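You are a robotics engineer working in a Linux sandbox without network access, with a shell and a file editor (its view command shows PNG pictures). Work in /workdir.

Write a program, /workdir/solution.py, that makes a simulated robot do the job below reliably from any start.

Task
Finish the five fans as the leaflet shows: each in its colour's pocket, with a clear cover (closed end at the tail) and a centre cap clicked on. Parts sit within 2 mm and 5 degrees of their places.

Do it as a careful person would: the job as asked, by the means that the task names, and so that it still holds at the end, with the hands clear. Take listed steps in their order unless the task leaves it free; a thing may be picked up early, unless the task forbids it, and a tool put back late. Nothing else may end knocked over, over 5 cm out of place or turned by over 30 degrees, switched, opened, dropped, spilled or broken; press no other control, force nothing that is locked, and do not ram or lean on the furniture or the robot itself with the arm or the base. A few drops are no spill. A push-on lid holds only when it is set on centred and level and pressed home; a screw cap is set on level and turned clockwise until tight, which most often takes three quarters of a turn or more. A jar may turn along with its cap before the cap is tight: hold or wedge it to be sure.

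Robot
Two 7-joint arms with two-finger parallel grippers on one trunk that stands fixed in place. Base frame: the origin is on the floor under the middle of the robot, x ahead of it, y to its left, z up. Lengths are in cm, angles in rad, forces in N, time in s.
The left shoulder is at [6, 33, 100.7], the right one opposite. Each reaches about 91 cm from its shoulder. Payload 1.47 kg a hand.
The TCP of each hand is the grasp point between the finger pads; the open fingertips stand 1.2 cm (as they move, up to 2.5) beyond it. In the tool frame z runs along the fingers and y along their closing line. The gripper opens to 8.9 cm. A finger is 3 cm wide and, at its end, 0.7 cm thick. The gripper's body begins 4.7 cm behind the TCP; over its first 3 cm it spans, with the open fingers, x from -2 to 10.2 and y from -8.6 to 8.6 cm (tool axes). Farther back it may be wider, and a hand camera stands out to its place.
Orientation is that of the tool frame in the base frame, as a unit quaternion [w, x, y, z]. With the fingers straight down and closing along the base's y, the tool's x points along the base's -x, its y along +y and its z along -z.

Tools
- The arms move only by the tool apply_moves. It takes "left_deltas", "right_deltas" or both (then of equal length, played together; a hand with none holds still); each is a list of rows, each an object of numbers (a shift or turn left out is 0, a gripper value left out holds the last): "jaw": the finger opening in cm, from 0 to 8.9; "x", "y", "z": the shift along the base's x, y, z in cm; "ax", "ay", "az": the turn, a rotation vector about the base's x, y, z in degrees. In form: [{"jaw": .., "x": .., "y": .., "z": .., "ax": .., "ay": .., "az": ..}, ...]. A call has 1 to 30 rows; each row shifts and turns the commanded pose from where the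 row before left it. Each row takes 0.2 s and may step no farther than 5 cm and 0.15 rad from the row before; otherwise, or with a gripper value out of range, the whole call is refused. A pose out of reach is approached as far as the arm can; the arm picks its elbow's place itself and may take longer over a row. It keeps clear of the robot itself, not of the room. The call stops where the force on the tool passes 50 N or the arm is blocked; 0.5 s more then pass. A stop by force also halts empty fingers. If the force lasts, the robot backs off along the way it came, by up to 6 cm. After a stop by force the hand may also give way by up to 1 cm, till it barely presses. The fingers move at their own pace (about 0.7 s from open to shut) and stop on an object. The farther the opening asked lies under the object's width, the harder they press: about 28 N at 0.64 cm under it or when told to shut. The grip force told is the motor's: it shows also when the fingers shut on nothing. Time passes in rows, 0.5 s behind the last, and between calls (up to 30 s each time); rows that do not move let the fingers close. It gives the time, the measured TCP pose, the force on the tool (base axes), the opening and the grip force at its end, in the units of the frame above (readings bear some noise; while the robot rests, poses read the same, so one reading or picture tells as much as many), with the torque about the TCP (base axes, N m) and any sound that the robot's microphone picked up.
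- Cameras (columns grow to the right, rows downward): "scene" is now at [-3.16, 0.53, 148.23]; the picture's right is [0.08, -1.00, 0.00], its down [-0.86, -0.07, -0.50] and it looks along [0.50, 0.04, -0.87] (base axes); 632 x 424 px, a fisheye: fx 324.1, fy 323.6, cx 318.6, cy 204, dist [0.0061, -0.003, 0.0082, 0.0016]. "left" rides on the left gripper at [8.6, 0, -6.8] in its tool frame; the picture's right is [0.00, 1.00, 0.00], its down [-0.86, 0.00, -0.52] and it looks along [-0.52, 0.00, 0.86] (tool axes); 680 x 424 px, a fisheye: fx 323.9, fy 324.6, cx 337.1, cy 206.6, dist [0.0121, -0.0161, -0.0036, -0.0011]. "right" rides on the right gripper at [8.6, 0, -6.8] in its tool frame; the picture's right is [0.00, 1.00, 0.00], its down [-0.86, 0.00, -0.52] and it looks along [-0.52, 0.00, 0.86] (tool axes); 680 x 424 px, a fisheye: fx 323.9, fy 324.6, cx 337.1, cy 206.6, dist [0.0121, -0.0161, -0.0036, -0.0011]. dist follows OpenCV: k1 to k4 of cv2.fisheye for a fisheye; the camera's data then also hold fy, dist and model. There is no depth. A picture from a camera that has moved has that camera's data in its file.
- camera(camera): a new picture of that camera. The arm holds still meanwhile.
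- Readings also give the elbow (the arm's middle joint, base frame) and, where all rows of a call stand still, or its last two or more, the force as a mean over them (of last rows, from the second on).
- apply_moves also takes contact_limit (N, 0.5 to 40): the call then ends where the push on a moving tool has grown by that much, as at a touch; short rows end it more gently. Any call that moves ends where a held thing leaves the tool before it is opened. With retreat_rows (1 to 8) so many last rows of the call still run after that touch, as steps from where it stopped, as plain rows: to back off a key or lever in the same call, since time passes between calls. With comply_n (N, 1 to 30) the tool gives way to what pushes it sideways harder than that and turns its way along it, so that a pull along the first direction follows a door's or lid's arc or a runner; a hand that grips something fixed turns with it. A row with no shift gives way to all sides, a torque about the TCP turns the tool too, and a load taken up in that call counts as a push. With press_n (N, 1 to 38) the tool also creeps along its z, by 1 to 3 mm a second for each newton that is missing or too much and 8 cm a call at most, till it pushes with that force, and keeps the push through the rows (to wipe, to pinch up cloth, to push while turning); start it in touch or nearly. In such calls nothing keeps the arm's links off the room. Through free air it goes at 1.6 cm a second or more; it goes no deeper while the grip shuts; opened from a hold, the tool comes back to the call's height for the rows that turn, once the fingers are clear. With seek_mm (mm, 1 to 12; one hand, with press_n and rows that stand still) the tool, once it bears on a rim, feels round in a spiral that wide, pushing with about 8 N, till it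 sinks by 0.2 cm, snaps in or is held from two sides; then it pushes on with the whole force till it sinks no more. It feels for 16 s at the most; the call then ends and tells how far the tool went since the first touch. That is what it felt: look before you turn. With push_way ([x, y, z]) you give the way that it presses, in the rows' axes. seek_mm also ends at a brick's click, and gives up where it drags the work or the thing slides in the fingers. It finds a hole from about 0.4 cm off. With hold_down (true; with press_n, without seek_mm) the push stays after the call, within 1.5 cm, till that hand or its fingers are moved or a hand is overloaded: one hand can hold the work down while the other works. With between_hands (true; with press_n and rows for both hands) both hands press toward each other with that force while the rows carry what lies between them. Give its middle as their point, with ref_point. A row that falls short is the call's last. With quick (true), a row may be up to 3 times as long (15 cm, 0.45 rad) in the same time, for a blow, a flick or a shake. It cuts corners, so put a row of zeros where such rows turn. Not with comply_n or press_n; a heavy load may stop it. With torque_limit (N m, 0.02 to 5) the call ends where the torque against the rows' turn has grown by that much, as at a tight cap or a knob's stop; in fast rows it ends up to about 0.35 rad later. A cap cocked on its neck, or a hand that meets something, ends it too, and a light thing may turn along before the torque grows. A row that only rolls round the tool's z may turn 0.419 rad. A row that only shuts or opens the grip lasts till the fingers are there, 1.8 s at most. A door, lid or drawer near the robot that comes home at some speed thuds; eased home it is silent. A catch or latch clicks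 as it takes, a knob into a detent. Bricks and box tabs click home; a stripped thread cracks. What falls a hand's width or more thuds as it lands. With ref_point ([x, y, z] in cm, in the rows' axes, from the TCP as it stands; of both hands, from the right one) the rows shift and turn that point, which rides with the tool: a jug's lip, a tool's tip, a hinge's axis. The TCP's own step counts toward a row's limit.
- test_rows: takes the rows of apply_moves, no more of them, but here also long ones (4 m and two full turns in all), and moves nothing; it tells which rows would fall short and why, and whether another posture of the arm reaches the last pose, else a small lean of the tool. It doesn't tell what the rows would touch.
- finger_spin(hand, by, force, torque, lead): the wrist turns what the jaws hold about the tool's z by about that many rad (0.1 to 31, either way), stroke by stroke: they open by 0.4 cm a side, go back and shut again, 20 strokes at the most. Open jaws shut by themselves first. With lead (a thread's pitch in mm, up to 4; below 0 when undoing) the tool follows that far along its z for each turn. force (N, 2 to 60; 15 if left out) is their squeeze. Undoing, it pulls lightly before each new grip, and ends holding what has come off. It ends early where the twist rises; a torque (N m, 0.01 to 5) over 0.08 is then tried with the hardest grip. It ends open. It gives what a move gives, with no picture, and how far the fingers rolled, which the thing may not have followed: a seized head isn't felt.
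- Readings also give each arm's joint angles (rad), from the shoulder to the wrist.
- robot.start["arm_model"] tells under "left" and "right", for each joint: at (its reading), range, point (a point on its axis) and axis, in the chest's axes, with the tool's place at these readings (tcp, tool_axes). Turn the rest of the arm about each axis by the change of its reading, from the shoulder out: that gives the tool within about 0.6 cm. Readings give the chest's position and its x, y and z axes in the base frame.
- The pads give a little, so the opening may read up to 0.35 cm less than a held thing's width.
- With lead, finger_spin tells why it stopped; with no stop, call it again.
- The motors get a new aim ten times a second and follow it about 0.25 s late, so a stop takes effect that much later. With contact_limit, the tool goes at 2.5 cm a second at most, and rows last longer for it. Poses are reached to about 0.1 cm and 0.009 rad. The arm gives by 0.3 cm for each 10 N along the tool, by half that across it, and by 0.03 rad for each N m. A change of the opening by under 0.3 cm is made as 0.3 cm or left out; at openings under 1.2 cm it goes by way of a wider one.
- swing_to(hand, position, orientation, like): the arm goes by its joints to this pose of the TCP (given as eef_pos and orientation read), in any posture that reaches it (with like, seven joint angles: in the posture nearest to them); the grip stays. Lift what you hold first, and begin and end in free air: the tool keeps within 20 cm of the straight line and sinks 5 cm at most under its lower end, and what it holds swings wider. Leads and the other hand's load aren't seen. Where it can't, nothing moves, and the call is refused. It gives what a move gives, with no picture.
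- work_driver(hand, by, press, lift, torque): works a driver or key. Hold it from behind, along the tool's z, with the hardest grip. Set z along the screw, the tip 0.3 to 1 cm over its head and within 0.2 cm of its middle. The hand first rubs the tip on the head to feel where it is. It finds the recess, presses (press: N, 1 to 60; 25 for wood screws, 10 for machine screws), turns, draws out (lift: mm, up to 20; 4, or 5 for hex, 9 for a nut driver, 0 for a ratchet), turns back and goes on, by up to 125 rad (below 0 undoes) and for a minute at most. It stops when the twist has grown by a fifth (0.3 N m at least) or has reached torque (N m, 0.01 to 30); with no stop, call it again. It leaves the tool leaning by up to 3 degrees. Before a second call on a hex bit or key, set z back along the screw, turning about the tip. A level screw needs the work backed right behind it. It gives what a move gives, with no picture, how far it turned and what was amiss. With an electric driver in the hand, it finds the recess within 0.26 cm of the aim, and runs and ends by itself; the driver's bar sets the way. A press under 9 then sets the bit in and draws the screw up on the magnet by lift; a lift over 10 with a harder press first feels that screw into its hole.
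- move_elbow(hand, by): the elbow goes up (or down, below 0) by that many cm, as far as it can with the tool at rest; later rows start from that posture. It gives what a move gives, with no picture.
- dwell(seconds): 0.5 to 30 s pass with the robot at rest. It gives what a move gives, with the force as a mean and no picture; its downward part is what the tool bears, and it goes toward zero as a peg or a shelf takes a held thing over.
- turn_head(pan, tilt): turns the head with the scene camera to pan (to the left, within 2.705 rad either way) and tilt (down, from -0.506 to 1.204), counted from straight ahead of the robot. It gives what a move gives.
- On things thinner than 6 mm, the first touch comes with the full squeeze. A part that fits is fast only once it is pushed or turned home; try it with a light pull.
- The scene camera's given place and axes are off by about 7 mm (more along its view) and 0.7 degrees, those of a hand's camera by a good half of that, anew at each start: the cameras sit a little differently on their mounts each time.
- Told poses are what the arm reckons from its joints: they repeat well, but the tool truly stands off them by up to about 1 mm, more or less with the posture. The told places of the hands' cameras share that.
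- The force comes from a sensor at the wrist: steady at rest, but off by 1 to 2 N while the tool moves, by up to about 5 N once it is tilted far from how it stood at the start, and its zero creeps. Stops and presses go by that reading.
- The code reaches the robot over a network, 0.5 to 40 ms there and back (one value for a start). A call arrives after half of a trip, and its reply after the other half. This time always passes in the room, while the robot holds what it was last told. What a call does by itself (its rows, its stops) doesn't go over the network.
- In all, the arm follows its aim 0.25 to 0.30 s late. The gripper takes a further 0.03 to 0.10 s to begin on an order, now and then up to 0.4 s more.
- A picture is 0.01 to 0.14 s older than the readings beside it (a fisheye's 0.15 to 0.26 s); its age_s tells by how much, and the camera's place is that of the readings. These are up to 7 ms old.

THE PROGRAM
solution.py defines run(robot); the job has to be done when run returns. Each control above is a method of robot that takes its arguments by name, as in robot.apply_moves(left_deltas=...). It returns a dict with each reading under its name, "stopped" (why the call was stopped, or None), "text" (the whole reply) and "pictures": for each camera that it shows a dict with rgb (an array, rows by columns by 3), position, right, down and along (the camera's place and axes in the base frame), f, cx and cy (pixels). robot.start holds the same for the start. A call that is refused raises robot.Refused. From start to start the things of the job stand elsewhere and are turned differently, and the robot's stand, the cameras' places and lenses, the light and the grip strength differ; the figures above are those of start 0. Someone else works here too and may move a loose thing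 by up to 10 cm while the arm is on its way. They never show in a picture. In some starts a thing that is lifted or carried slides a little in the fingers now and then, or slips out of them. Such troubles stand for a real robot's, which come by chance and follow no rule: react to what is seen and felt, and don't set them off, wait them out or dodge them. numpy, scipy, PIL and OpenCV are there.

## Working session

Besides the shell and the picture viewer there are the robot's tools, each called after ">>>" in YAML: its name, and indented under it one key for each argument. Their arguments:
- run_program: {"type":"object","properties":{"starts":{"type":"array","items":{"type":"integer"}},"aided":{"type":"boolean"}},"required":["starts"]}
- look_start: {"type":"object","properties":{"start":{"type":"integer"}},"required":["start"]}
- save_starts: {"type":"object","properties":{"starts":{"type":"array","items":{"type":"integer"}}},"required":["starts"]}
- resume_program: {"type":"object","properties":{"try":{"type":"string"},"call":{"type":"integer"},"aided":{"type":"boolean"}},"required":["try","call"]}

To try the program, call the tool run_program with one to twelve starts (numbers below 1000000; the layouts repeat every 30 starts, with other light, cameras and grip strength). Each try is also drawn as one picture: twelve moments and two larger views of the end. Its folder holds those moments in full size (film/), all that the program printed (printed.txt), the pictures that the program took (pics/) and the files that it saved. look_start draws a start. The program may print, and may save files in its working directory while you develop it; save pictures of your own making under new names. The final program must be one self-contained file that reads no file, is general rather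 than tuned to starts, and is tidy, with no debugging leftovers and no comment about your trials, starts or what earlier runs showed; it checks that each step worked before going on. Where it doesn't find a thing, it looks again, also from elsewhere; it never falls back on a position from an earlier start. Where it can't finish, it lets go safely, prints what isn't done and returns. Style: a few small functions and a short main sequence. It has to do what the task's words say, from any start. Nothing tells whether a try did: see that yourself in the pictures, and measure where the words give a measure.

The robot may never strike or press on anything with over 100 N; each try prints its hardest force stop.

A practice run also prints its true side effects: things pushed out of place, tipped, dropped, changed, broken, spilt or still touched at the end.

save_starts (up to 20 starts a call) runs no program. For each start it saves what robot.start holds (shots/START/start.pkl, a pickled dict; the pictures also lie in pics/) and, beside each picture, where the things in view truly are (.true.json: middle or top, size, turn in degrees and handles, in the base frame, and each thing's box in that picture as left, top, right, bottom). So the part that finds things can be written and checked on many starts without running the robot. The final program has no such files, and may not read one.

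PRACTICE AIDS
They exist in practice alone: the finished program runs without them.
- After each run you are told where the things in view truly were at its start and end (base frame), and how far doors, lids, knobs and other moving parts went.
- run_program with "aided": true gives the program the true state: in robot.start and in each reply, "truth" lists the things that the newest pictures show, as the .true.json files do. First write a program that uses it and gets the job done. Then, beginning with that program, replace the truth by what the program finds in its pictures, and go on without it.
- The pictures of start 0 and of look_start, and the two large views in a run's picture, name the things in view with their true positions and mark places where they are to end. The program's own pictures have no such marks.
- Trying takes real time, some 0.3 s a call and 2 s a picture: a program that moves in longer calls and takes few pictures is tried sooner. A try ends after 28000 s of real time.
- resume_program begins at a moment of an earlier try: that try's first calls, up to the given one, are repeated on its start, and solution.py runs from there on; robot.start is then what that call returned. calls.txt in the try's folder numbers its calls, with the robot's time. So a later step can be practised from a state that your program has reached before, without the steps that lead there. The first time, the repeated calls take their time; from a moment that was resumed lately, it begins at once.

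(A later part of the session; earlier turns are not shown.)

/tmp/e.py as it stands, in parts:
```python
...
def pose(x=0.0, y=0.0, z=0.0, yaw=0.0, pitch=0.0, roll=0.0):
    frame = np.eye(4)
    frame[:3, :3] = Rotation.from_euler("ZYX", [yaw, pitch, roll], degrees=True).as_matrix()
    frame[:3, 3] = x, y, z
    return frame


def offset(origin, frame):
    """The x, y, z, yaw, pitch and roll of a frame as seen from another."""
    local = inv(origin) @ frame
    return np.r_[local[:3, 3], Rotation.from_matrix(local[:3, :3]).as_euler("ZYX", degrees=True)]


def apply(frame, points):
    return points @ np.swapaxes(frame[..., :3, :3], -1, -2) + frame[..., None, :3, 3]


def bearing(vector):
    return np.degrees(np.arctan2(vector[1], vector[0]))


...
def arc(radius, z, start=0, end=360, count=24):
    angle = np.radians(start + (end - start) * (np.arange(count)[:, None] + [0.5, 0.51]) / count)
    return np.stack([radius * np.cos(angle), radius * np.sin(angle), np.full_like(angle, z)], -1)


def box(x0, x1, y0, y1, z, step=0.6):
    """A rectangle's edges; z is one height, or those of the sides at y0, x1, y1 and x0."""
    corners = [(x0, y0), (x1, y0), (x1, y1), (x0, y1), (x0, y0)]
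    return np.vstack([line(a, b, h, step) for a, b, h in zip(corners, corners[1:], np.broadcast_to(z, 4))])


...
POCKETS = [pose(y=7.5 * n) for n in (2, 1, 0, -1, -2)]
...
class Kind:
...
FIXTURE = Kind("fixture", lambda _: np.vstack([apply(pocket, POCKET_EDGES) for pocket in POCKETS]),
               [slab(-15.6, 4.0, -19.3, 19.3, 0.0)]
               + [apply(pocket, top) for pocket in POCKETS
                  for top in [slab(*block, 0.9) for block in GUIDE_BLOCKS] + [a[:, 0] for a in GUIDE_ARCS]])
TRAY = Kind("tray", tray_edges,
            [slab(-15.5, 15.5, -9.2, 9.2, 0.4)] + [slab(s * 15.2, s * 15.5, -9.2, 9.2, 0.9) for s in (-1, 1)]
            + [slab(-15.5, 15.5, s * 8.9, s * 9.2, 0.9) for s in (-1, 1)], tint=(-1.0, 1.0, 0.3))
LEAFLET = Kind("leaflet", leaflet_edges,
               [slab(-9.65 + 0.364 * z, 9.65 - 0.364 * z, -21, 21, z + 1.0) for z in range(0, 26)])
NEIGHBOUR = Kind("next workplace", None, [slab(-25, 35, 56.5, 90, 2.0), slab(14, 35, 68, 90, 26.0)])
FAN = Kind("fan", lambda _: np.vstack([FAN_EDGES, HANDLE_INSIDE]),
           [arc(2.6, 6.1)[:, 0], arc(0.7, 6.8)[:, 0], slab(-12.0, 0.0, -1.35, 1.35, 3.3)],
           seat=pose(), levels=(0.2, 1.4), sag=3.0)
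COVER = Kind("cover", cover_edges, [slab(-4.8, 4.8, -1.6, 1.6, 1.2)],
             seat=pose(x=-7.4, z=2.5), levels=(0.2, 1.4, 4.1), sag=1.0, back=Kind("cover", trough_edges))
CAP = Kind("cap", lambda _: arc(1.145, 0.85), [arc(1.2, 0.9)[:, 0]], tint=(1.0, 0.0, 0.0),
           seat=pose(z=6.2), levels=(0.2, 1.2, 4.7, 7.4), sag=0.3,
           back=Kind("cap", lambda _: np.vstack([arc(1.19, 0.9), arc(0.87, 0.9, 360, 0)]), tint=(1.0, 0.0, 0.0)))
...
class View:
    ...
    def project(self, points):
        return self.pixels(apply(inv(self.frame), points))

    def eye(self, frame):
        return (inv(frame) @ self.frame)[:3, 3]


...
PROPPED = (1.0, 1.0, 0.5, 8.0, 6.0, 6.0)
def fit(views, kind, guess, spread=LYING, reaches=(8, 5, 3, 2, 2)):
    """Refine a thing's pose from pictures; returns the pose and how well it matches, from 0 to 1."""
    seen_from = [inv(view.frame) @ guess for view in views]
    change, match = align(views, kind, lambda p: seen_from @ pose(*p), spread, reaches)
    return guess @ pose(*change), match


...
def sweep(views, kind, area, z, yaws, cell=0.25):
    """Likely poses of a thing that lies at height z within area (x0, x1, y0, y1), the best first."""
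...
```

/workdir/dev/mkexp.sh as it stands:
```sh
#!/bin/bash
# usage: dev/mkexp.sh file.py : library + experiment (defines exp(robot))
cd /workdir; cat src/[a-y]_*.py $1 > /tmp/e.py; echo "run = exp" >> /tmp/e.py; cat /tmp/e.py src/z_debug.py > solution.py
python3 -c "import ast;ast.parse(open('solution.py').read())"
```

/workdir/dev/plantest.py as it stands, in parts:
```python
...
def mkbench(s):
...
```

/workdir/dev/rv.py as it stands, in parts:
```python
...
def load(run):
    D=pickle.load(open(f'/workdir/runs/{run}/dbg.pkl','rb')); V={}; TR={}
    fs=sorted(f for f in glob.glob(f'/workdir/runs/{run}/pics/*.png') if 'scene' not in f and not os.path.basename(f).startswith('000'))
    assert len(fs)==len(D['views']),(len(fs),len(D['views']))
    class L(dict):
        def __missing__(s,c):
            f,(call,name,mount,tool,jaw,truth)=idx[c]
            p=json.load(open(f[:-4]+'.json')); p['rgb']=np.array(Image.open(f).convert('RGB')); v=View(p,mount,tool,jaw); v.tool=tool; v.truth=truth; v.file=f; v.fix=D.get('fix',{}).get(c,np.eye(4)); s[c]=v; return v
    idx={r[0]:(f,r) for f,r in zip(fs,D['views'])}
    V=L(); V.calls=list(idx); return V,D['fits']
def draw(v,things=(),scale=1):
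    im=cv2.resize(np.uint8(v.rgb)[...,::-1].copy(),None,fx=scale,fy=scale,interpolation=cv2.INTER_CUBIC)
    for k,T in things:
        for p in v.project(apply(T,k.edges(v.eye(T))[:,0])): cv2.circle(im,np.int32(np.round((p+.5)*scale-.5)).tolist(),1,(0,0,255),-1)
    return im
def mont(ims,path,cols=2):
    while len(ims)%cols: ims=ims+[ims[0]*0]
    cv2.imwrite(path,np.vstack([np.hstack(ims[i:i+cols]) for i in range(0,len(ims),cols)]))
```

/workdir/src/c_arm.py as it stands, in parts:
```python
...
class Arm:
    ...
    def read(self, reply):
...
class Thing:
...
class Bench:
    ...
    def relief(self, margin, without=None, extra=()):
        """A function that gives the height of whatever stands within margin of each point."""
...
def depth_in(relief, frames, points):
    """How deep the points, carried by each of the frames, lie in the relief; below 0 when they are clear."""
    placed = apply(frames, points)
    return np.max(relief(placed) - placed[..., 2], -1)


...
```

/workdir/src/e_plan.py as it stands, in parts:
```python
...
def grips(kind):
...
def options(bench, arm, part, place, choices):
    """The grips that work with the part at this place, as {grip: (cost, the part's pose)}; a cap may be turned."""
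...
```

```bash
cd /workdir && sed -n 60,125p runs/028_start91/notes.txt | cut -c1-200; sed -n 140,148p runs/028_start91/calls.txt | cut -c1-300; sed -n 164,174p runs/028_start90/calls.txt | cut -c1-300; python3 - <<'EOF'
exec(open('dev/rv.py').read())
V,F=load('028_start91'); V2,F2=load('028_start90')
print([c for c in V.calls if 140<c<200],[c for c in V2.calls if 160<c<245])
a=[c for c in V.calls if 145<c<170][:4]; b=[c for c in V2.calls if 172<c<200][:2]
mont([draw(V[c]) for c in a]+[draw(V2[c]) for c in b],'v/a1.png')
EOF
```

```text
[195 286] found 0.95 fan [76.3, 58.85, 74.0, 0.81, -0.21, -0.0] true [0.0, 0.03, -0.0, 0.19]
[195 286] found 0.94 fan [85.31, 47.21, 74.04, 82.72, 0.03, 0.03] true [-0.05, 0.03, -0.04, 0.28]
[195 286] hue [0.27, 0.36, 0.25, 0.26, 0.01]
[195 286] hue [0.01, 0.61, 0.45, 0.29, 0.27]
[214 317] found 1.00 cover [80.6, -18.54, 74.42, 94.2, -0.14, 0.01] true [-0.07, -0.1, -0.01, -0.2]
[214 317] found 0.98 cover [74.6, -18.76, 74.41, 88.13, -0.14, -0.02] true [-0.14, -0.01, -0.01, -0.13]
[214 317] found 1.00 cap [74.92, -26.87, 74.38, 0.08, 0.0, 0.01] true [0.08, -0.03, -0.03]
[214 317] found 1.00 cap [80.92, -26.64, 74.38, 0.04, -0.01, 0.01] true [0.08, -0.06, -0.03]
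[214 317] found 1.00 cap [39.81, -23.26, 74.02, 0.0, 0.0, 0.0] true [-0.01, -0.04, -0.07]
[252 385] found 0.96 fan [85.34, 47.25, 74.04, 82.75, -0.19, 0.04] true [-0.09, 0.06, -0.04, 0.25]
[252 385] found 0.90 fan [76.31, 58.83, 74.01, 0.74, -0.24, -0.04] true [-0.01, 0.05, -0.01, 0.26]
[252 385] hue [0.01, 0.61, 0.45, 0.29, 0.27]
[252 385] hue [0.27, 0.36, 0.25, 0.26, 0.01]
[271 419] found 1.00 cover [80.59, -18.55, 74.41, 94.2, -0.07, 0.02] true [-0.06, -0.11, -0.01, -0.2]
[271 419] found 1.00 cover [74.59, -18.78, 74.39, 88.03, -0.02, -0.01] true [-0.12, -0.02, 0.01, -0.03]
[271 419] found 1.00 cap [74.92, -26.88, 74.37, 0.02, -0.0, 0.0] true [0.08, -0.02, -0.02]
[271 419] found 1.00 cap [80.92, -26.66, 74.36, 0.01, -0.01, 0.01] true [0.08, -0.04, -0.01]
[271 419] found 1.00 cap [39.81, -23.22, 73.98, -0.0, -0.0, 0.01] true [-0.01, -0.08, -0.03]
[271 419] PLAN fan left [76.31, 58.83, 74.01, 0.74] -> [63.26, -2.96, 75.0, -0.0, 0.0] [-5.72, 0.0, 3.77, 0.0, -10.0, -0.0]
[276 441] refit 0.98 fan [-0.04, -0.03, -0.02, 0.1, 0.03, -0.0] true [0.03, 0.08, 0.01, 0.16]
[277 444] down -0.09
[279 446] refit 0.76 fan [-0.03, 0.02, 0.01, 0.07, 0.02, -0.0] true [0.05, 0.06, -0.0, 0.09]
[280 446] down -0.04
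[281 447] closed 2.69 0.05 0.08
[293 464] refit 0.97 fan [-0.13, -0.0, 0.01, 0.39, 1.1, 0.0] true [0.17, 0.03, 0.03, -0.5] tilt 1
[293 464] refit 0.53 fixture [-0.01, -0.05, -0.0, 0.06, 0.01, 0.0] 
[295 471] fan at [0.0, 0.01, 0.52, -0.02, -0.27, -0.09]
[296 488] fan at [-0.03, 0.15, 0.07, 1.5, -0.86, 0.1]
[300 491] refit 0.91 fan [-0.07, 0.12, -0.08, 0.83, 0.22, 0.34] true [0.11, -0.03, 0.09, 0.11]
[300 491] PLACED fan 4
[341 547] found 0.94 fan [85.31, 47.23, 74.02, 82.79, -0.12, 0.05] true [-0.07, 0.03, -0.02, 0.21]
[341 547] hue [0.01, 0.61, 0.45, 0.29, 0.27]
[361 581] found 1.00 cover [74.6, -18.78, 74.39, 88.16, -0.02, 0.01] true [-0.12, -0.01, 0.01, -0.16]
[361 581] found 0.99 cover [80.59, -18.62, 74.44, -85.78, 0.02, 0.01] true [-0.02, 0.11, -0.04, 179.78]
[361 581] found 1.00 cap [74.92, -26.88, 74.38, 0.07, 0.0, 0.0] true [0.08, -0.02, -0.03]
[361 581] found 1.00 cap [39.81, -23.25, 73.99, -0.01, 0.0, 0.01] true [-0.01, -0.05, -0.04]
[361 581] found 1.00 cap [80.91, -26.65, 74.39, 0.0, -0.01, 0.01] true [0.09, -0.05, -0.04]
[400 649] found 0.95 fan [85.32, 47.22, 74.04, 82.69, -0.01, 0.05] true [-0.06, 0.04, -0.04, 0.31]
[400 649] hue [0.01, 0.61, 0.45, 0.29, 0.27]
[419 680] found 1.00 cover [80.6, -18.54, 74.42, 94.17, -0.13, -0.0] true [-0.06, -0.1, -0.02, -0.17]
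[419 680] found 0.98 cover [74.62, -18.76, 74.41, 88.1, -0.12, -0.02] true [-0.14, 0.01, -0.01, -0.1]
[419 680] found 1.00 cap [74.93, -26.87, 74.37, 0.11, 0.0, 0.01] true [0.07, -0.03, -0.02]
[419 680] found 1.00 cap [80.92, -26.64, 74.39, 0.07, -0.01, 0.01] true [0.08, -0.06, -0.04]
[419 680] found 1.00 cap [39.83, -23.25, 74.03, 0.0, 0.0, 0.0] true [-0.03, -0.05, -0.08]
[419 680] PLAN fan left [85.32, 47.22, 74.04, 82.69] -> [64.96, 44.04, 74.0, -0.0, 0.0] [-0.25, 0.68, 6.66, -70.0, -30.0, -0.0]
[424 702] refit 0.95 fan [0.02, -0.03, -0.03, 0.08, -0.0, -0.0] true [-0.08, 0.07, -0.01, 0.23]
[425 706] down 0.01
[427 707] refit 0.87 fan [-0.03, 0.03, -0.04, 0.25, 0.09, -0.06] true [-0.05, 0.03, 0.02, -0.02]
[428 708] down -0.05
[429 708] closed 5.15 0.03 0.05
[495 806] ODD [('d fan', [64.4, 39.9, 76.1], 13.0, 88), ('d fan', [59.8, 50.2, 76.1], -163.0, 88)]
[495 806] found 1.00 cover [74.59, -18.76, 74.42, 88.18, -0.01, -0.02] true [-0.13, -0.02, -0.02, -0.18]
[495 806] found 1.00 cover [80.6, -18.58, 74.41, -85.95, -0.03, -0.03] true [0.02, 0.1, -0.01, 179.95]
[495 806] found 1.00 cap [80.92, -26.64, 74.38, 0.02, -0.01, 0.01] true [0.08, -0.06, -0.03]
[495 806] found 1.00 cap [39.83, -23.23, 74.0, 0.0, 0.0, 0.0] true [-0.03, -0.07, -0.05]
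[495 806] found 1.00 cap [74.93, -26.86, 74.39, 0.02, -0.0, 0.01] true [0.07, -0.04, -0.04]
[555 914] found 1.00 cover [74.59, -18.76, 74.39, 88.17, -0.02, 0.01] true [-0.14, -0.01, 0.01, -0.17]
[555 914] found 0.99 cover [80.59, -18.55, 74.42, 94.17, -0.05, -0.01] true [-0.06, -0.11, -0.02, -0.17]
[555 914] found 1.00 cap [74.92, -26.86, 74.38, 0.07, 0.0, 0.0] true [0.08, -0.04, -0.03]
[555 914] found 1.00 cap [39.81, -23.26, 74.01, 0.01, 0.0, 0.01] true [-0.01, -0.04, -0.06]
[555 914] found 1.00 cap [80.92, -26.64, 74.38, 0.01, -0.0, 0.01] true [0.08, -0.06, -0.03]
[555 914] PLAN fan left [64.96, 44.04, 74.0, -0.0] -> [63.26, 27.04, 75.0, -0.0, 0.0] [-5.72, 0.0, 3.77, 0.0, -10.0, -0.0]
[560 936] refit 0.02 fan [0.18, -0.03, 0.0, 0.0, 0.0, -0.0] true [-1.8, 0.46, -1.3, 103.0] tilt 88
[560 936] SETBACK the fan is not where it should be
[629 1037] found 1.00 cover [80.58, -18.54, 74.42, 94.2, -0.1, 0.02] true [-0.07, -0.11, -0.02, -0.2]
[629 1037] found 1.00 cover [74.59, -18.77, 74.42, 88.09, -0.12, -0.02] true [-0.13, -0.02, -0.02, -0.09]
140 206.9 s camera
141 208.4 s apply_moves
142 209.3 s apply_moves
143 210.2 s swing_to
144 211.0 s swing_to
145 212.4 s swing_to
146 213.4 s apply_moves
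147 214.5 s apply_moves
148 216.7 s swing_to
164 219.2 s apply_moves
165 220.3 s swing_to
166 221.0 s swing_to
167 223.5 s swing_to
168 224.8 s swing_to
169 226.2 s swing_to
170 228.5 s swing_to
171 230.2 s swing_to
172 231.6 s swing_to
173 232.6 s apply_moves
174 234.5 s apply_moves
[152, 155, 158, 161, 164, 167, 170, 173, 176, 180, 183, 186, 189, 192, 195, 199] [162, 179, 182, 185, 191, 194, 197, 200, 203, 206, 210, 213, 216, 219, 222, 225, 229, 232, 235, 238, 241, 244]
```

View /workdir/v/a1.png

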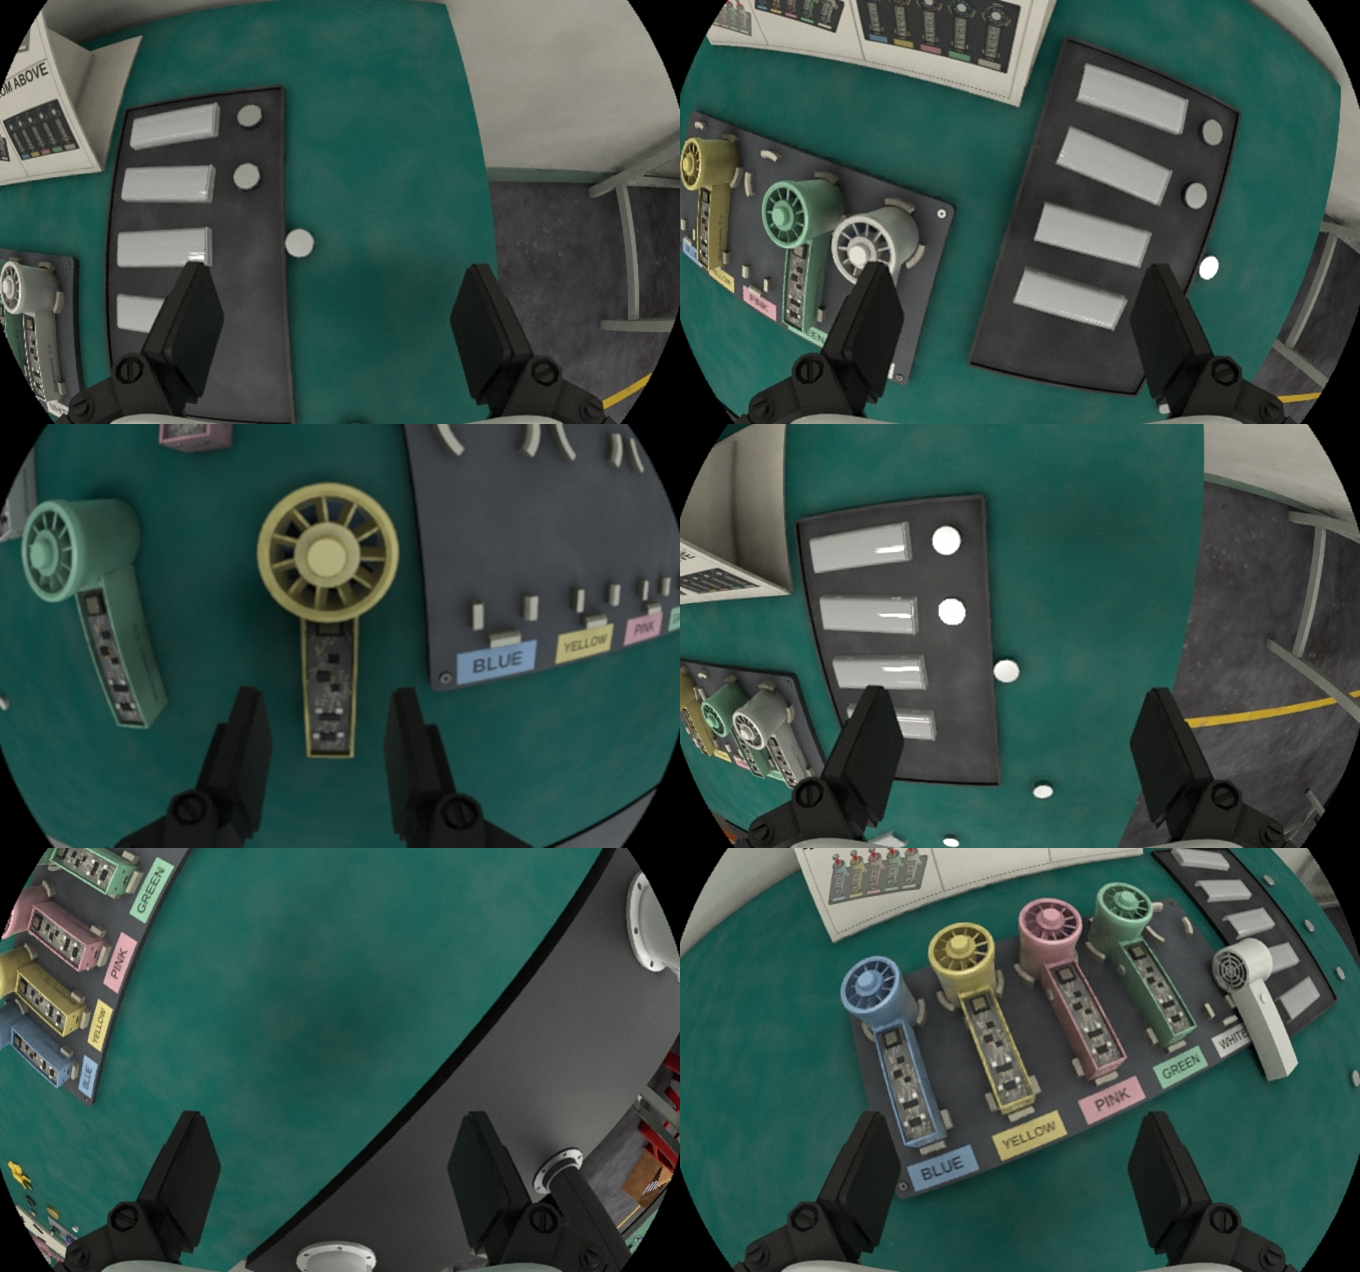

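```bash
cd /workdir && ls runs/028_start91/pics | sed -n '1,6p;30,36p'; sed -i "s|startswith('000'))$|startswith('000_')); fs.sort(key=lambda f:int(os.path.basename(f).split('_')[0]))|" dev/rv.py && python3 - <<'EOF'
exec(open('dev/rv.py').read())
V,F=load('028_start91'); V2,F2=load('028_start90')
a=[152,155,158,560]; b=[179,182]
mont([draw(V[c]) for c in a]+[draw(V2[c]) for c in b],'v/a1.png')
EOF
```

```text
000_left.json
000_left.png
000_right.json
000_right.png
000_scene.json
000_scene.png
047_right.png
051_right.json
051_right.png
055_right.json
055_right.png
058_right.json
058_right.png
```

View /workdir/v/a1.png

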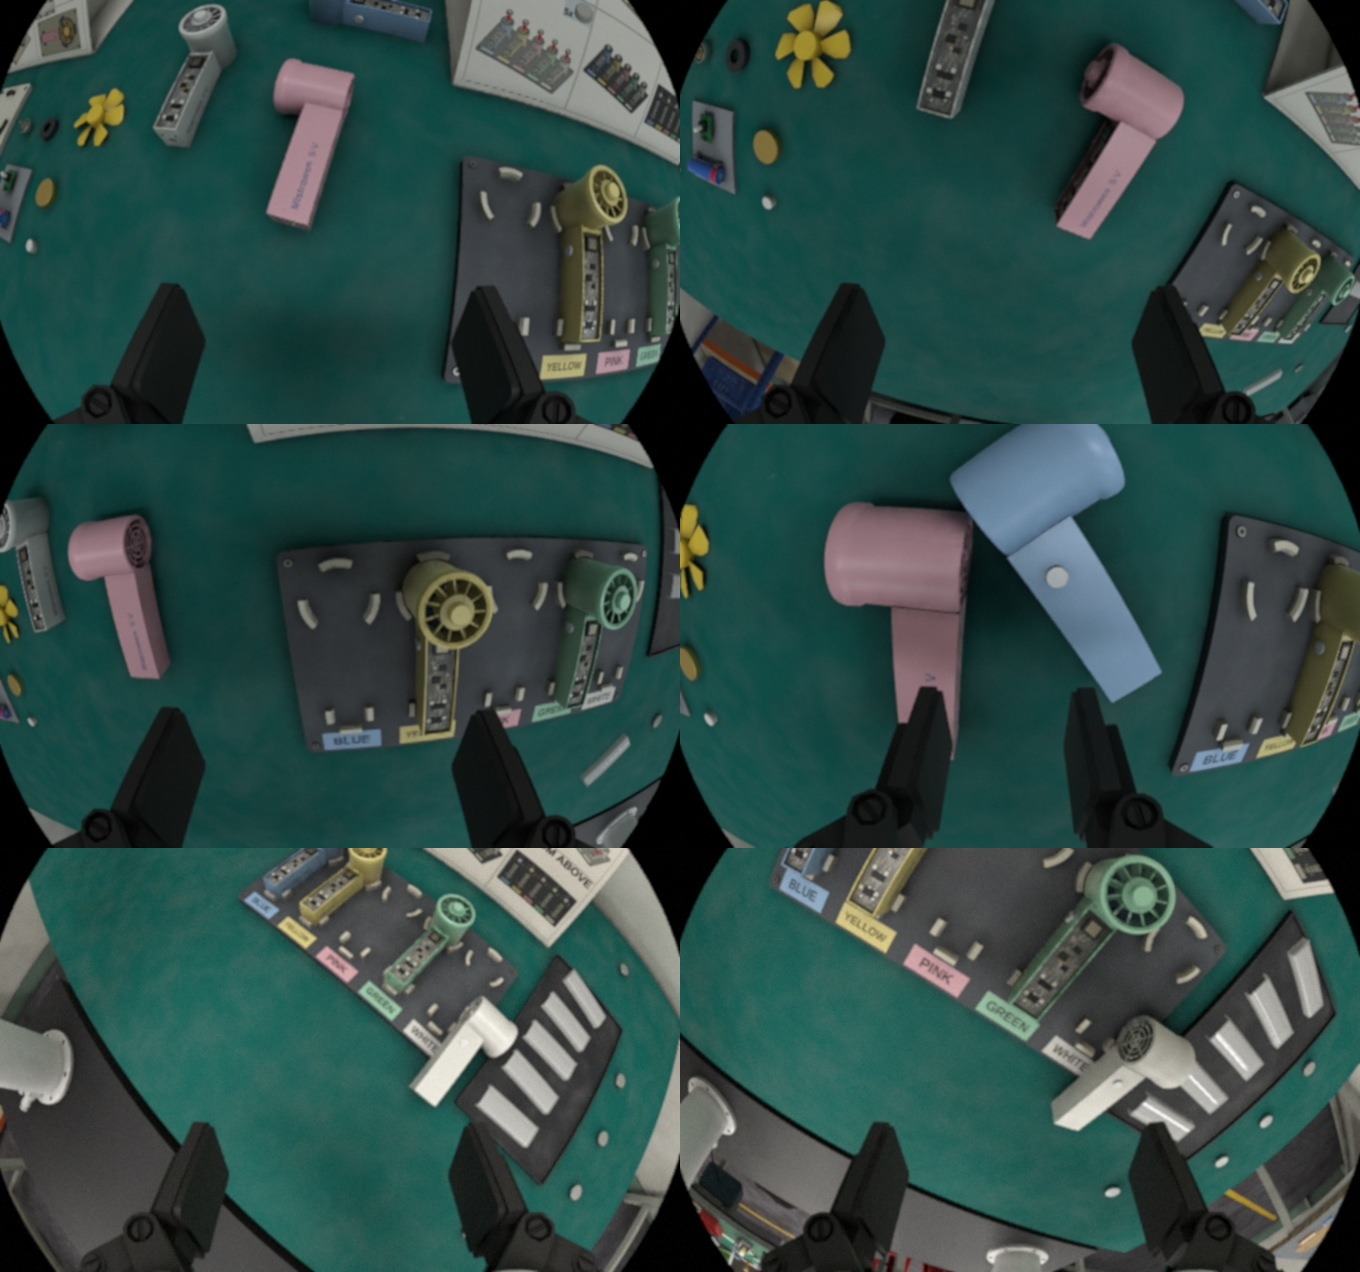

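```bash
cd /workdir && cat dev/resume.py; sed -n 1,40p dev/plantest.py; head -6 runs/028_start87/notes.txt
```

```text
# usage: python3 dev/resume.py RUN CALL [x y] : builds solution.py that goes on from that call with the bench state of the notes
import sys,re,pickle,subprocess,numpy as np,os
run,call=sys.argv[1],int(sys.argv[2]); L=open(f'/workdir/runs/{run}/notes.txt').read().split('\n')
L=[l for l in L if l.startswith('[') and int(l[1:].split()[0])<=call]
lists=lambda l:[eval(x) for x in re.findall(r'\[[-0-9., e]*\]',l.split('] ',1)[1])]
cal=[lists(l) for l in L if ' calibrated ' in l]; leaf=[lists(l)[0] for l in L if ' leaflet ' in l][-1]; tray=[lists(l)[0] for l in L if ' tray ' in l][-1]
placed=[(l.split()[3],int(l.split()[4])) for l in L if ' PLACED ' in l]
D=pickle.load(open(f'/workdir/runs/{run}/dbg.pkl','rb'))
src=f'''
def exp(robot):
    bench = Bench(robot)
    for arm, (m, F, z) in zip(bench.arms, {cal}):
        arm.mount, arm.zeros, bench.fixture = pose(*m), np.radians(z), pose(*F)
        bench.labels[arm] = np.zeros((5, 2))
    bench.furniture = [Thing(FIXTURE, bench.fixture), Thing(NEIGHBOUR, bench.fixture), Thing(LEAFLET, pose(*{leaf})), Thing(TRAY, pose(*{tray}))]
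    for k, n in {placed}:
        k = dict(fan=FAN, cover=COVER, cap=CAP)[k]; bench.placed[k, n] = Thing(k, bench.seat(k, n))
    {"bench.busy = Thing(CAP, pose(%s, %s, 74))" % tuple(sys.argv[3:5]) if len(sys.argv)>3 else ""}
    {os.environ.get("EXTRA","")}
    try: assemble(bench)
    except Setback as e: print(e)
    clear_hands(bench)
    for arm in bench.arms: travel(bench, arm, arm.home)
'''
open('/tmp/x.py','w').write(src); subprocess.run(['/workdir/dev/mkexp.sh','/tmp/x.py'])
import sys,pickle,time; sys.path.insert(0,'dev')
exec(open('solution.py').read()); _S['log']=open('/dev/null','w')
from lay import layout
FY={}
class R: pass
def mkbench(s):
    r=R(); r.start=pickle.load(open(f'shots/{s}/start.pkl','rb')); b=Bench(r)
    v=View(r.start['pictures']['scene']); g=sweep([v],FIXTURE,(55,75,-15,20),PLATE,np.arange(-3,3.1,1.5),.3)[0]
    x=63.3 if g[0,3]<65.8 else 68.3; y=round((g[1,3]-2)/5)*5+2; F=pose(x,y,75); b.fixture=F
    T=layout(s); tr=[t for t in T if 'tray' in t['name']]; lf=[t for t in T if 'finishing' in t['name']]
    if tr: tray=pose(*tr[0]['centre'][:2],74,tr[0]['yaw']+90)
    else: tray=fit([v],TRAY,sweep([v],TRAY,(x-12,x+12,y-45,y-25),74,np.arange(-6,6.1,1.5))[0],(1,1,.02,3,.02,.02),(3,2))[0]; tray=pose(x-2,y-32.2,74) if apart(tray,pose(x-2,y-32.2))<2.2 else tray
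    leaf=pose(*lf[0]['centre'][:2],74,lf[0]['yaw']+90) if lf else F@pose(22.4,0,-1)
    b.furniture=[Thing(FIXTURE,F),Thing(NEIGHBOUR,F),Thing(LEAFLET,leaf),Thing(TRAY,tray)]
    for k,P,t in map(_tpose,T):
        if k and (k is not CAP or 'centre' in t['name']): b.loose.append(Thing(k,P))
    for a in b.arms: a.tool=a.home; a.joints=a.postures(a.tool[None])[0]
    return b
if __name__=='__main__':
  for s in map(int,sys.argv[1:]):
    b=mkbench(s); t0=time.time(); out=[]; rng=np.random.default_rng(s)
    import os
    if os.environ.get('NOISE'):
        for t in b.loose: t.pose=t.pose@pose(*np.random.default_rng().normal(0,[.15,.15,.05,.7,.1,.1]))
    fans=sorted([t for t in b.loose if t.kind is FAN],key=lambda t:-t.pose[0,3])
    for t,p in zip(fans,[0,2,4,3,1]): t.pocket=p
    for kind in FAN,COVER,CAP:
        for _ in range(12):
            parts=[p for p in b.loose if p.kind is kind]
            if not parts: break
            pockets=[n for n in range(5) if (kind,n) not in b.placed and (kind is FAN or (FAN,n) in b.placed)]
            if not pockets: break
            part=min(parts,key=lambda p:p.pose[0,3])
            try: pks=pockets if part.pocket is None else [part.pocket]; m=plan(b,part,[b.seat(kind,p) for p in pks],[g for g in grips(kind) if g.fine]); pk=None if m.number is None else pks[m.number]
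            except Setback as e: out.append('FAIL %s'%e); b.loose.remove(part); continue
            o=offset(np.eye(4),m.grip.approach@DOWNWARD); h=offset(np.eye(4),m.grip.hold@DOWNWARD); sk=offset(m.grip.hold@pose(),m.grip.approach)
            sk=offset(np.eye(4),m.grip.approach@inv(m.grip.hold))
            out.append(f"{m.arm.name[0].upper()}{'>' if pk is None else pk}t{-h[4]:.0f}"+(f"s{sk[3]:.0f}" if abs(sk[3])>1 else '')+(f"r{sk[5]:.0f}" if abs(sk[5])>1 else '')+('H' if m.grip.width>4 else ''))
            if not route(b,m.arm,m.arm.home,raised(m.source@m.grip.approach,7 if kind is FAN else 3.5)): out.append('NOROUTE')
            part.pose=m.target
[5 9] fixture [63.07, 1.92, 75.05, -0.3, -0.0, -0.0] 0.95
[23 29] calibrated 6 [-0.08, 0.07, 0.26, -0.28, -0.15, -0.36] [63.31, 1.9, 75.05, 0.06] [-0.07, 0.04, 0.08, 0.0, -0.01, 0.04, 0.04] 0.96
[42 51] calibrated 6 [-0.42, 0.19, 0.4, 0.47, 0.02, 0.15] [63.33, 1.84, 74.99, -0.24] [0.03, 0.01, -0.04, -0.04, 0.11, 0.04, 0.07] 0.95
[42 51] leaflet [85.91, 1.88, 74.0, -0.14, 0.0, 0.0] 0.85
[42 51] tray [61.19, -30.4, 73.97, -0.2, 0.0, 0.01] 0.91
[61 76] found 1.00 cover [40.62, -30.48, 73.97, 12.13, 0.16, 0.0] true [-0.03, -0.02, 0.03, -0.13]
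```

```bash
cd /workdir && cat > dev/u5.py <<'EOF'
import sys,pickle
exec(open('dev/plantest.py').read().split("if __name__")[0])
b=mkbench(27); b.fixture=pose(63.33,1.84,74.99,-0.24); b.furniture=[Thing(FIXTURE,b.fixture),Thing(NEIGHBOUR,b.fixture),Thing(LEAFLET,pose(85.91,1.88,74,-.14)),Thing(TRAY,pose(61.19,-30.4,73.97,-.2))]
b.loose=[t for t in b.loose if t.kind is CAP]
for n in range(5): b.placed[FAN,n]=Thing(FAN,b.seat(FAN,n))
part=Thing(COVER,pose(67.21,-28.18,74.47,85.69)); b.loose.append(part)
fine=[g for g in grips(COVER) if g.fine]
for n in range(5):
    seat=b.seat(COVER,n)
    print(n,[len(options(b,a,part,seat,fine)) for a in b.arms],[np.round(depth_in(b.relief(0.1,part),seat@g.hold,g.points),2) for g in fine])
    g=fine[2]; P=apply(seat@g.hold,g.points); d=b.relief(0.1,part)(P)-P[:,2]; k=np.argmax(d); print('   worst',apply(inv(b.fixture@POCKETS[n]),P[k:k+1]).round(2),g.opening)
EOF
timeout 300 python3 dev/u5.py
```

```text
0 [8, 8] [np.float64(-2.72), np.float64(-2.72), np.float64(-2.72), np.float64(-2.72), np.float64(-2.72), np.float64(-2.72), np.float64(-2.72), np.float64(-2.72)]
   worst [[-8.83 -1.6   2.72]] 4.6
1 [0, 0] [np.float64(0.58), np.float64(0.58), np.float64(0.58), np.float64(0.58), np.float64(0.58), np.float64(0.58), np.float64(0.58), np.float64(0.58)]
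   worst [[-8.83  1.6   2.72]] 4.6
2 [8, 8] [np.float64(-2.72), np.float64(-2.72), np.float64(-2.72), np.float64(-2.72), np.float64(-2.72), np.float64(-2.72), np.float64(-2.72), np.float64(-2.72)]
   worst [[-8.83 -1.6   2.72]] 4.6
3 [0, 0] [np.float64(0.58), np.float64(0.58), np.float64(0.58), np.float64(0.58), np.float64(0.58), np.float64(0.58), np.float64(0.58), np.float64(0.58)]
   worst [[-8.83  1.6   2.72]] 4.6
4 [8, 8] [np.float64(-2.72), np.float64(-2.72), np.float64(-2.72), np.float64(-2.72), np.float64(-2.72), np.float64(-2.72), np.float64(-2.72), np.float64(-2.72)]
   worst [[-8.83 -1.6   2.72]] 4.6
```

```bash
cd /workdir && cp -r src /tmp/src_028 && cat > dev/u6.py <<'EOF'
exec(open('dev/rv.py').read())
from scipy.interpolate import interp1d
def silhouette(solids, eye):
    flatten = lambda p: np.float32((p - eye)[:, :2] / (eye - p)[:, 2:])
    hulls = [solid[cv2.convexHull(flatten(solid), returnPoints=False)[:, 0]] for solid in solids]
    edges = []
    for hull, other in zip(hulls, hulls[::-1]):
        loop = np.vstack([hull, hull[:1]])
        s = np.r_[0, np.cumsum(norm(np.diff(loop, axis=0), axis=1))]
        pieces = interp1d(s, loop, axis=0)(np.arange(0.3, s[-1] - 0.1, 0.6)[:, None] + [0, 0.005])
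        edges += [piece for piece, p in zip(pieces, flatten(pieces[:, 0])) if cv2.pointPolygonTest(flatten(other), p.tolist(), True) < -0.005]
    return np.array(edges)
def solids(r0=2.45,r1=2.57,zr=5.0,zt=6.05,h0=0.2,h1=3.3,tail=-12):
    return [np.vstack([arc(r0,0)[:,0],arc(r1,zr)[:,0],arc(r1,zt)[:,0]]),np.array(list(product((tail,0),(-1.35,1.35),(h0,h1))))]
def mk(side,**k):
    lie = pose(y=-1.7 * side, z=2.5, pitch=-5.5, roll=-88 * side); S=[apply(lie,s) for s in solids(**k)]
    return Kind('fan',lambda eye: silhouette(S,np.array(eye,float)))
V,F=load('028_start91')
vs=[V[c] for c in (152,155,158)]
for v in vs: v.frame=v.fix@v.frame
for side in 1,-1:
    K=mk(side); t0=_time.time(); gs=sweep(vs,K,(45,85,25,65),74.2,np.arange(0,360,4))[:3]; print(_time.time()-t0)
    for g in gs:
        P,m=fit(vs,K,g,PROPPED); print(side,offset(np.eye(4),g)[[0,1,3]],offset(np.eye(4),P),round(m,2))
K=mk(1); P,m=fit(vs,K,sweep(vs,K,(45,85,25,65),74.2,np.arange(0,360,4))[0],PROPPED)
ims=[]
def crop(v,K,P,sc=4):
    c=np.int32(v.project(apply(P,np.array([[-4.5,1,2.5]])))[0]); im=draw(v,[(K,P)],sc); im=cv2.copyMakeBorder(im,500,500,500,500,0); x,y=c*sc+500; return im[y-420:y+420,x-260:x+260]
mont([crop(v,K,P) for v in vs],'v/a2.png',3)
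EOF
timeout 300 python3 dev/u6.py
```

```text
0.8187024593353271
1 [70.25 44.25 -4.  ] [70.18 44.4  73.95 -5.7  -0.37 -0.82] 0.72
1 [  62.5    58.25 -176.  ] [  62.28   58.98   73.52 -179.62    3.63   -8.42] 0.38
1 [ 60.5  45.  176. ] [ 60.88  45.23  73.43 175.42   7.09  -5.08] 0.37
0.7526111602783203
-1 [70.25 44.   -8.  ] [70.19 44.39 74.03 -5.55  0.46  1.85] 0.45
-1 [76.   58.75  0.  ] [76.07 59.12 73.65  0.8   2.66  8.34] 0.62
-1 [ 78.    29.75 172.  ] [ 78.27  28.81  73.39 174.56  -0.55   6.42] 0.34
```

View /workdir/v/a2.png

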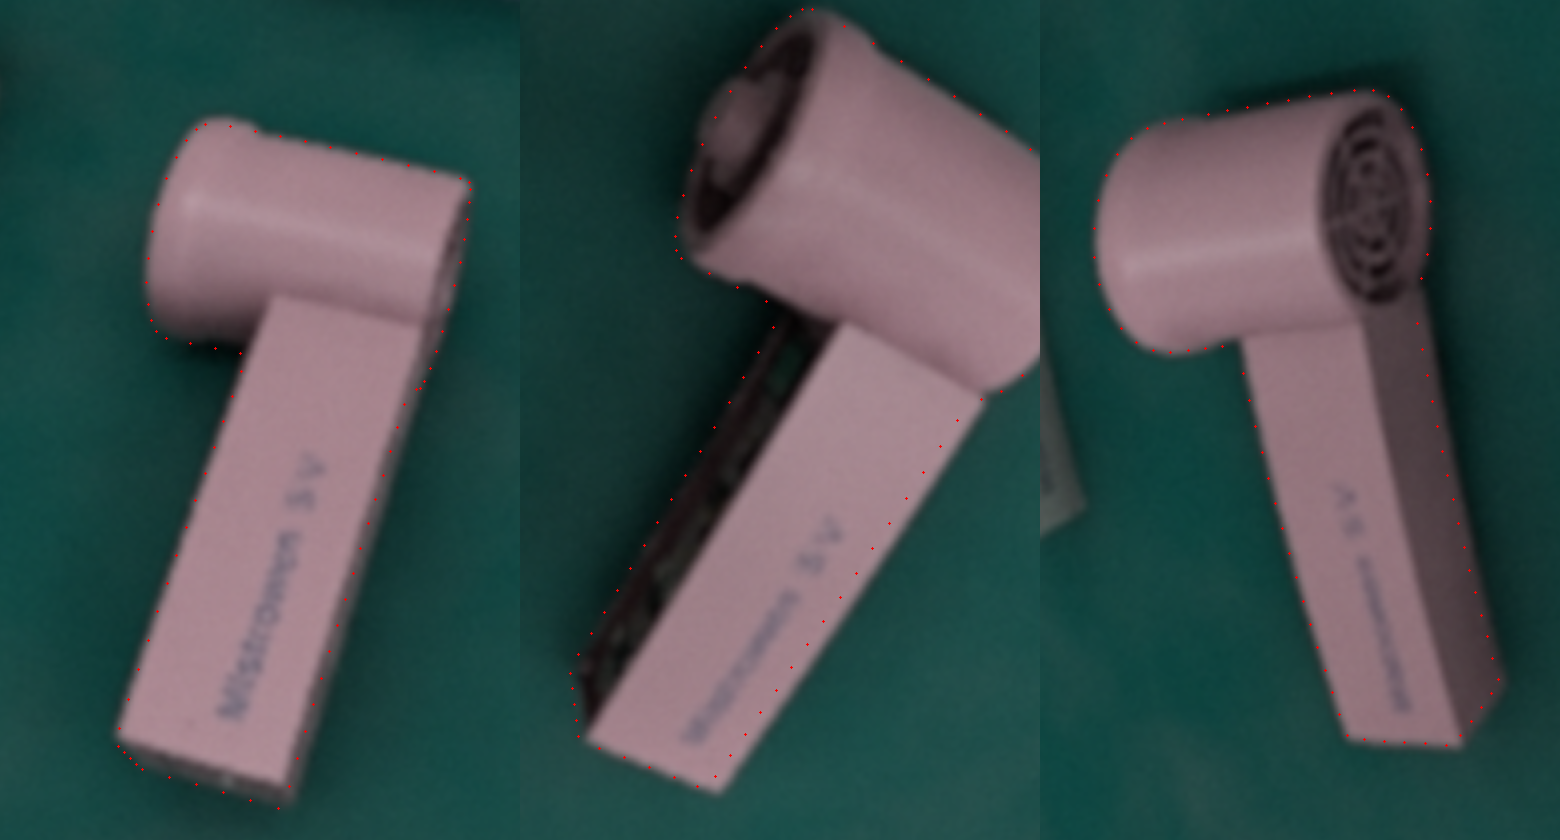

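```bash
cd /workdir && cat > dev/u7.py <<'EOF'
exec(open('dev/rv.py').read())
def line3(a,b,step=0.6):
    a,b=np.array(a,float),np.array(b,float); count=max(1,round(norm(b-a)/step)); return a+(b-a)*((np.arange(count)[:,None]+[.5,.51])/count)[...,None]
def mk(side,r0=2.4,r1=2.5,zt=6.0,zb=0.0,h0=0.0,h1=3.3,tail=-12,span=70,zl=4.4):
    lie = pose(y=-1.65 * side, z=2.5, pitch=-5.5, roll=-88 * side)
    face = apply(pose(y=-1.35*side, roll=90*side), box(tail,-3,min(h0*side,h1*side),max(h0*side,h1*side),0.0))
    face = face[face[:,0,0]<-3.01]
    def edges(eye):
        f=bearing(apply(inv(lie),np.array([eye],float))[0])
        barrel=np.vstack([arc(r0,zb,f-span,f+span,10),arc(r1,zt,f+span,f-span,10),apply(pose(yaw=f+85),line3((r0,0,0.2),(r0,0,zl))),apply(pose(yaw=f-85),line3((r0,0,zl),(r0,0,0.2)))])
        return apply(lie,np.vstack([face,barrel[(barrel[:,0,0]>-1.8)|(barrel[:,0,2]>3.5)]]))
    return Kind('fan',edges)
V,F=load('028_start91'); V2,_=load('028_start90')
def vv(V,cs):
    vs=[V[c] for c in cs]
    for v in vs: v.frame=v.fix@v.frame
    return vs
sets=[(vv(V,(152,155,158)),1,(45,85,25,65)),(vv(V2,(179,182,185)),-1,(30,70,-35,5)),(vv(V,[c for c in V.calls if 600<c<615][:4]),-1,(45,85,25,65))]
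Ps=[]
for vs,s0,area in sets:
  for side in 1,-1:
    K=mk(side); gs=sweep(vs,K,area,74.2,np.arange(0,360,4))[:2]
    for i,g in enumerate(gs):
        P,m=fit(vs,K,g,PROPPED); print(side,offset(np.eye(4),g)[[0,1,3]],offset(np.eye(4),P),round(m,2))
        if side==s0 and i==0: Ps.append(P)
if len(sys.argv)>1:
  for k,vals in dict(r0=(2.25,2.32,2.4,2.47),r1=(2.35,2.42,2.5,2.57),zt=(5.8,5.9,6.0,6.1),zb=(-.1,0,.1),h0=(-.1,0,.1),h1=(3.2,3.3,3.4),span=(45,55,70,80),tail=(-11.9,-12,-12.1)).items():
    print(k,[(x,[round(float(fit(vs,mk(s,**{k:x}),P,PROPPED)[1]),2) for (vs,s,_),P in zip(sets,Ps)]) for x in vals])
def crop(v,K,P,sc=3):
    c=np.int32(v.project(apply(P,np.array([[-4.5,0,2.5]])))[0]); im=draw(v,[(K,P)],sc); im=cv2.copyMakeBorder(im,900,900,900,900,0); x,y=c*sc+900; return im[y-260:y+260,x-220:x+220]
mont([crop(v,mk(s),P) for (vs,s,_),P in zip(sets,Ps) for v in vs[:3]],'v/a2.png',3)
EOF
timeout 300 python3 dev/u7.py 1
```

```text
1 [70.25 44.5  -4.  ] [70.22 44.37 73.98 -5.34 -0.03 -0.06] 0.89
1 [76.25 58.   -4.  ] [ 76.1   57.69  74.21  -1.56   2.62 -11.51] 0.7
-1 [70.25 43.75 -8.  ] [70.22 44.41 73.96 -5.56  0.16  3.02] 0.67
-1 [ 60.5  45.  176. ] [ 60.82  45.15  73.46 175.45   6.98   0.13] 0.51
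1 [ 55.  -11.5   4. ] [ 55.23 -11.2   74.89   3.74  -2.77   5.22] 0.64
1 [ 45.5 -11.5 176. ] [ 45.9  -11.56  74.06 179.74   5.98  -6.05] 0.4
-1 [ 55.   -12.25   0.  ] [ 55.24 -11.11  74.9    3.67  -2.69   8.87] 0.85
-1 [ 45.5 -12.  180. ] [ 45.85 -11.79  73.98 179.66   6.86  -0.12] 0.39
1 [64.25 47.75 -8.  ] [64.15 47.75 73.79 -7.53  1.27 -0.62] 0.85
1 [67.25 44.   36.  ] [67.1  44.1  73.73 35.95  0.35 -1.27] 0.53
-1 [67.25 44.   36.  ] [67.27 44.06 73.96 35.12 -0.35  0.81] 0.86
-1 [64.25 48.   -4.  ] [64.12 47.92 73.76 -6.97  1.68  2.86] 0.56
r0 [(2.25, [0.83, 0.82, 0.76]), (2.32, [0.87, 0.82, 0.77]), (2.4, [0.9, 0.85, 0.86]), (2.47, [0.9, 0.85, 0.89])]
r1 [(2.35, [0.87, 0.84, 0.88]), (2.42, [0.89, 0.85, 0.87]), (2.5, [0.9, 0.85, 0.86]), (2.57, [0.9, 0.85, 0.87])]
zt [(5.8, [0.83, 0.79, 0.73]), (5.9, [0.86, 0.84, 0.79]), (6.0, [0.9, 0.85, 0.86]), (6.1, [0.92, 0.89, 0.93])]
zb [(-0.1, [0.91, 0.88, 0.89]), (0, [0.9, 0.85, 0.86]), (0.1, [0.86, 0.84, 0.82])]
h0 [(-0.1, [0.89, 0.86, 0.87]), (0, [0.9, 0.85, 0.86]), (0.1, [0.83, 0.83, 0.82])]
h1 [(3.2, [0.85, 0.81, 0.84]), (3.3, [0.9, 0.85, 0.86]), (3.4, [0.87, 0.85, 0.84])]
span [(45, [0.88, 0.85, 0.86]), (55, [0.89, 0.85, 0.86]), (70, [0.9, 0.85, 0.86]), (80, [0.9, 0.85, 0.87])]
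tail [(-11.9, [0.89, 0.83, 0.8]), (-12, [0.9, 0.85, 0.86]), (-12.1, [0.89, 0.86, 0.87])]
```

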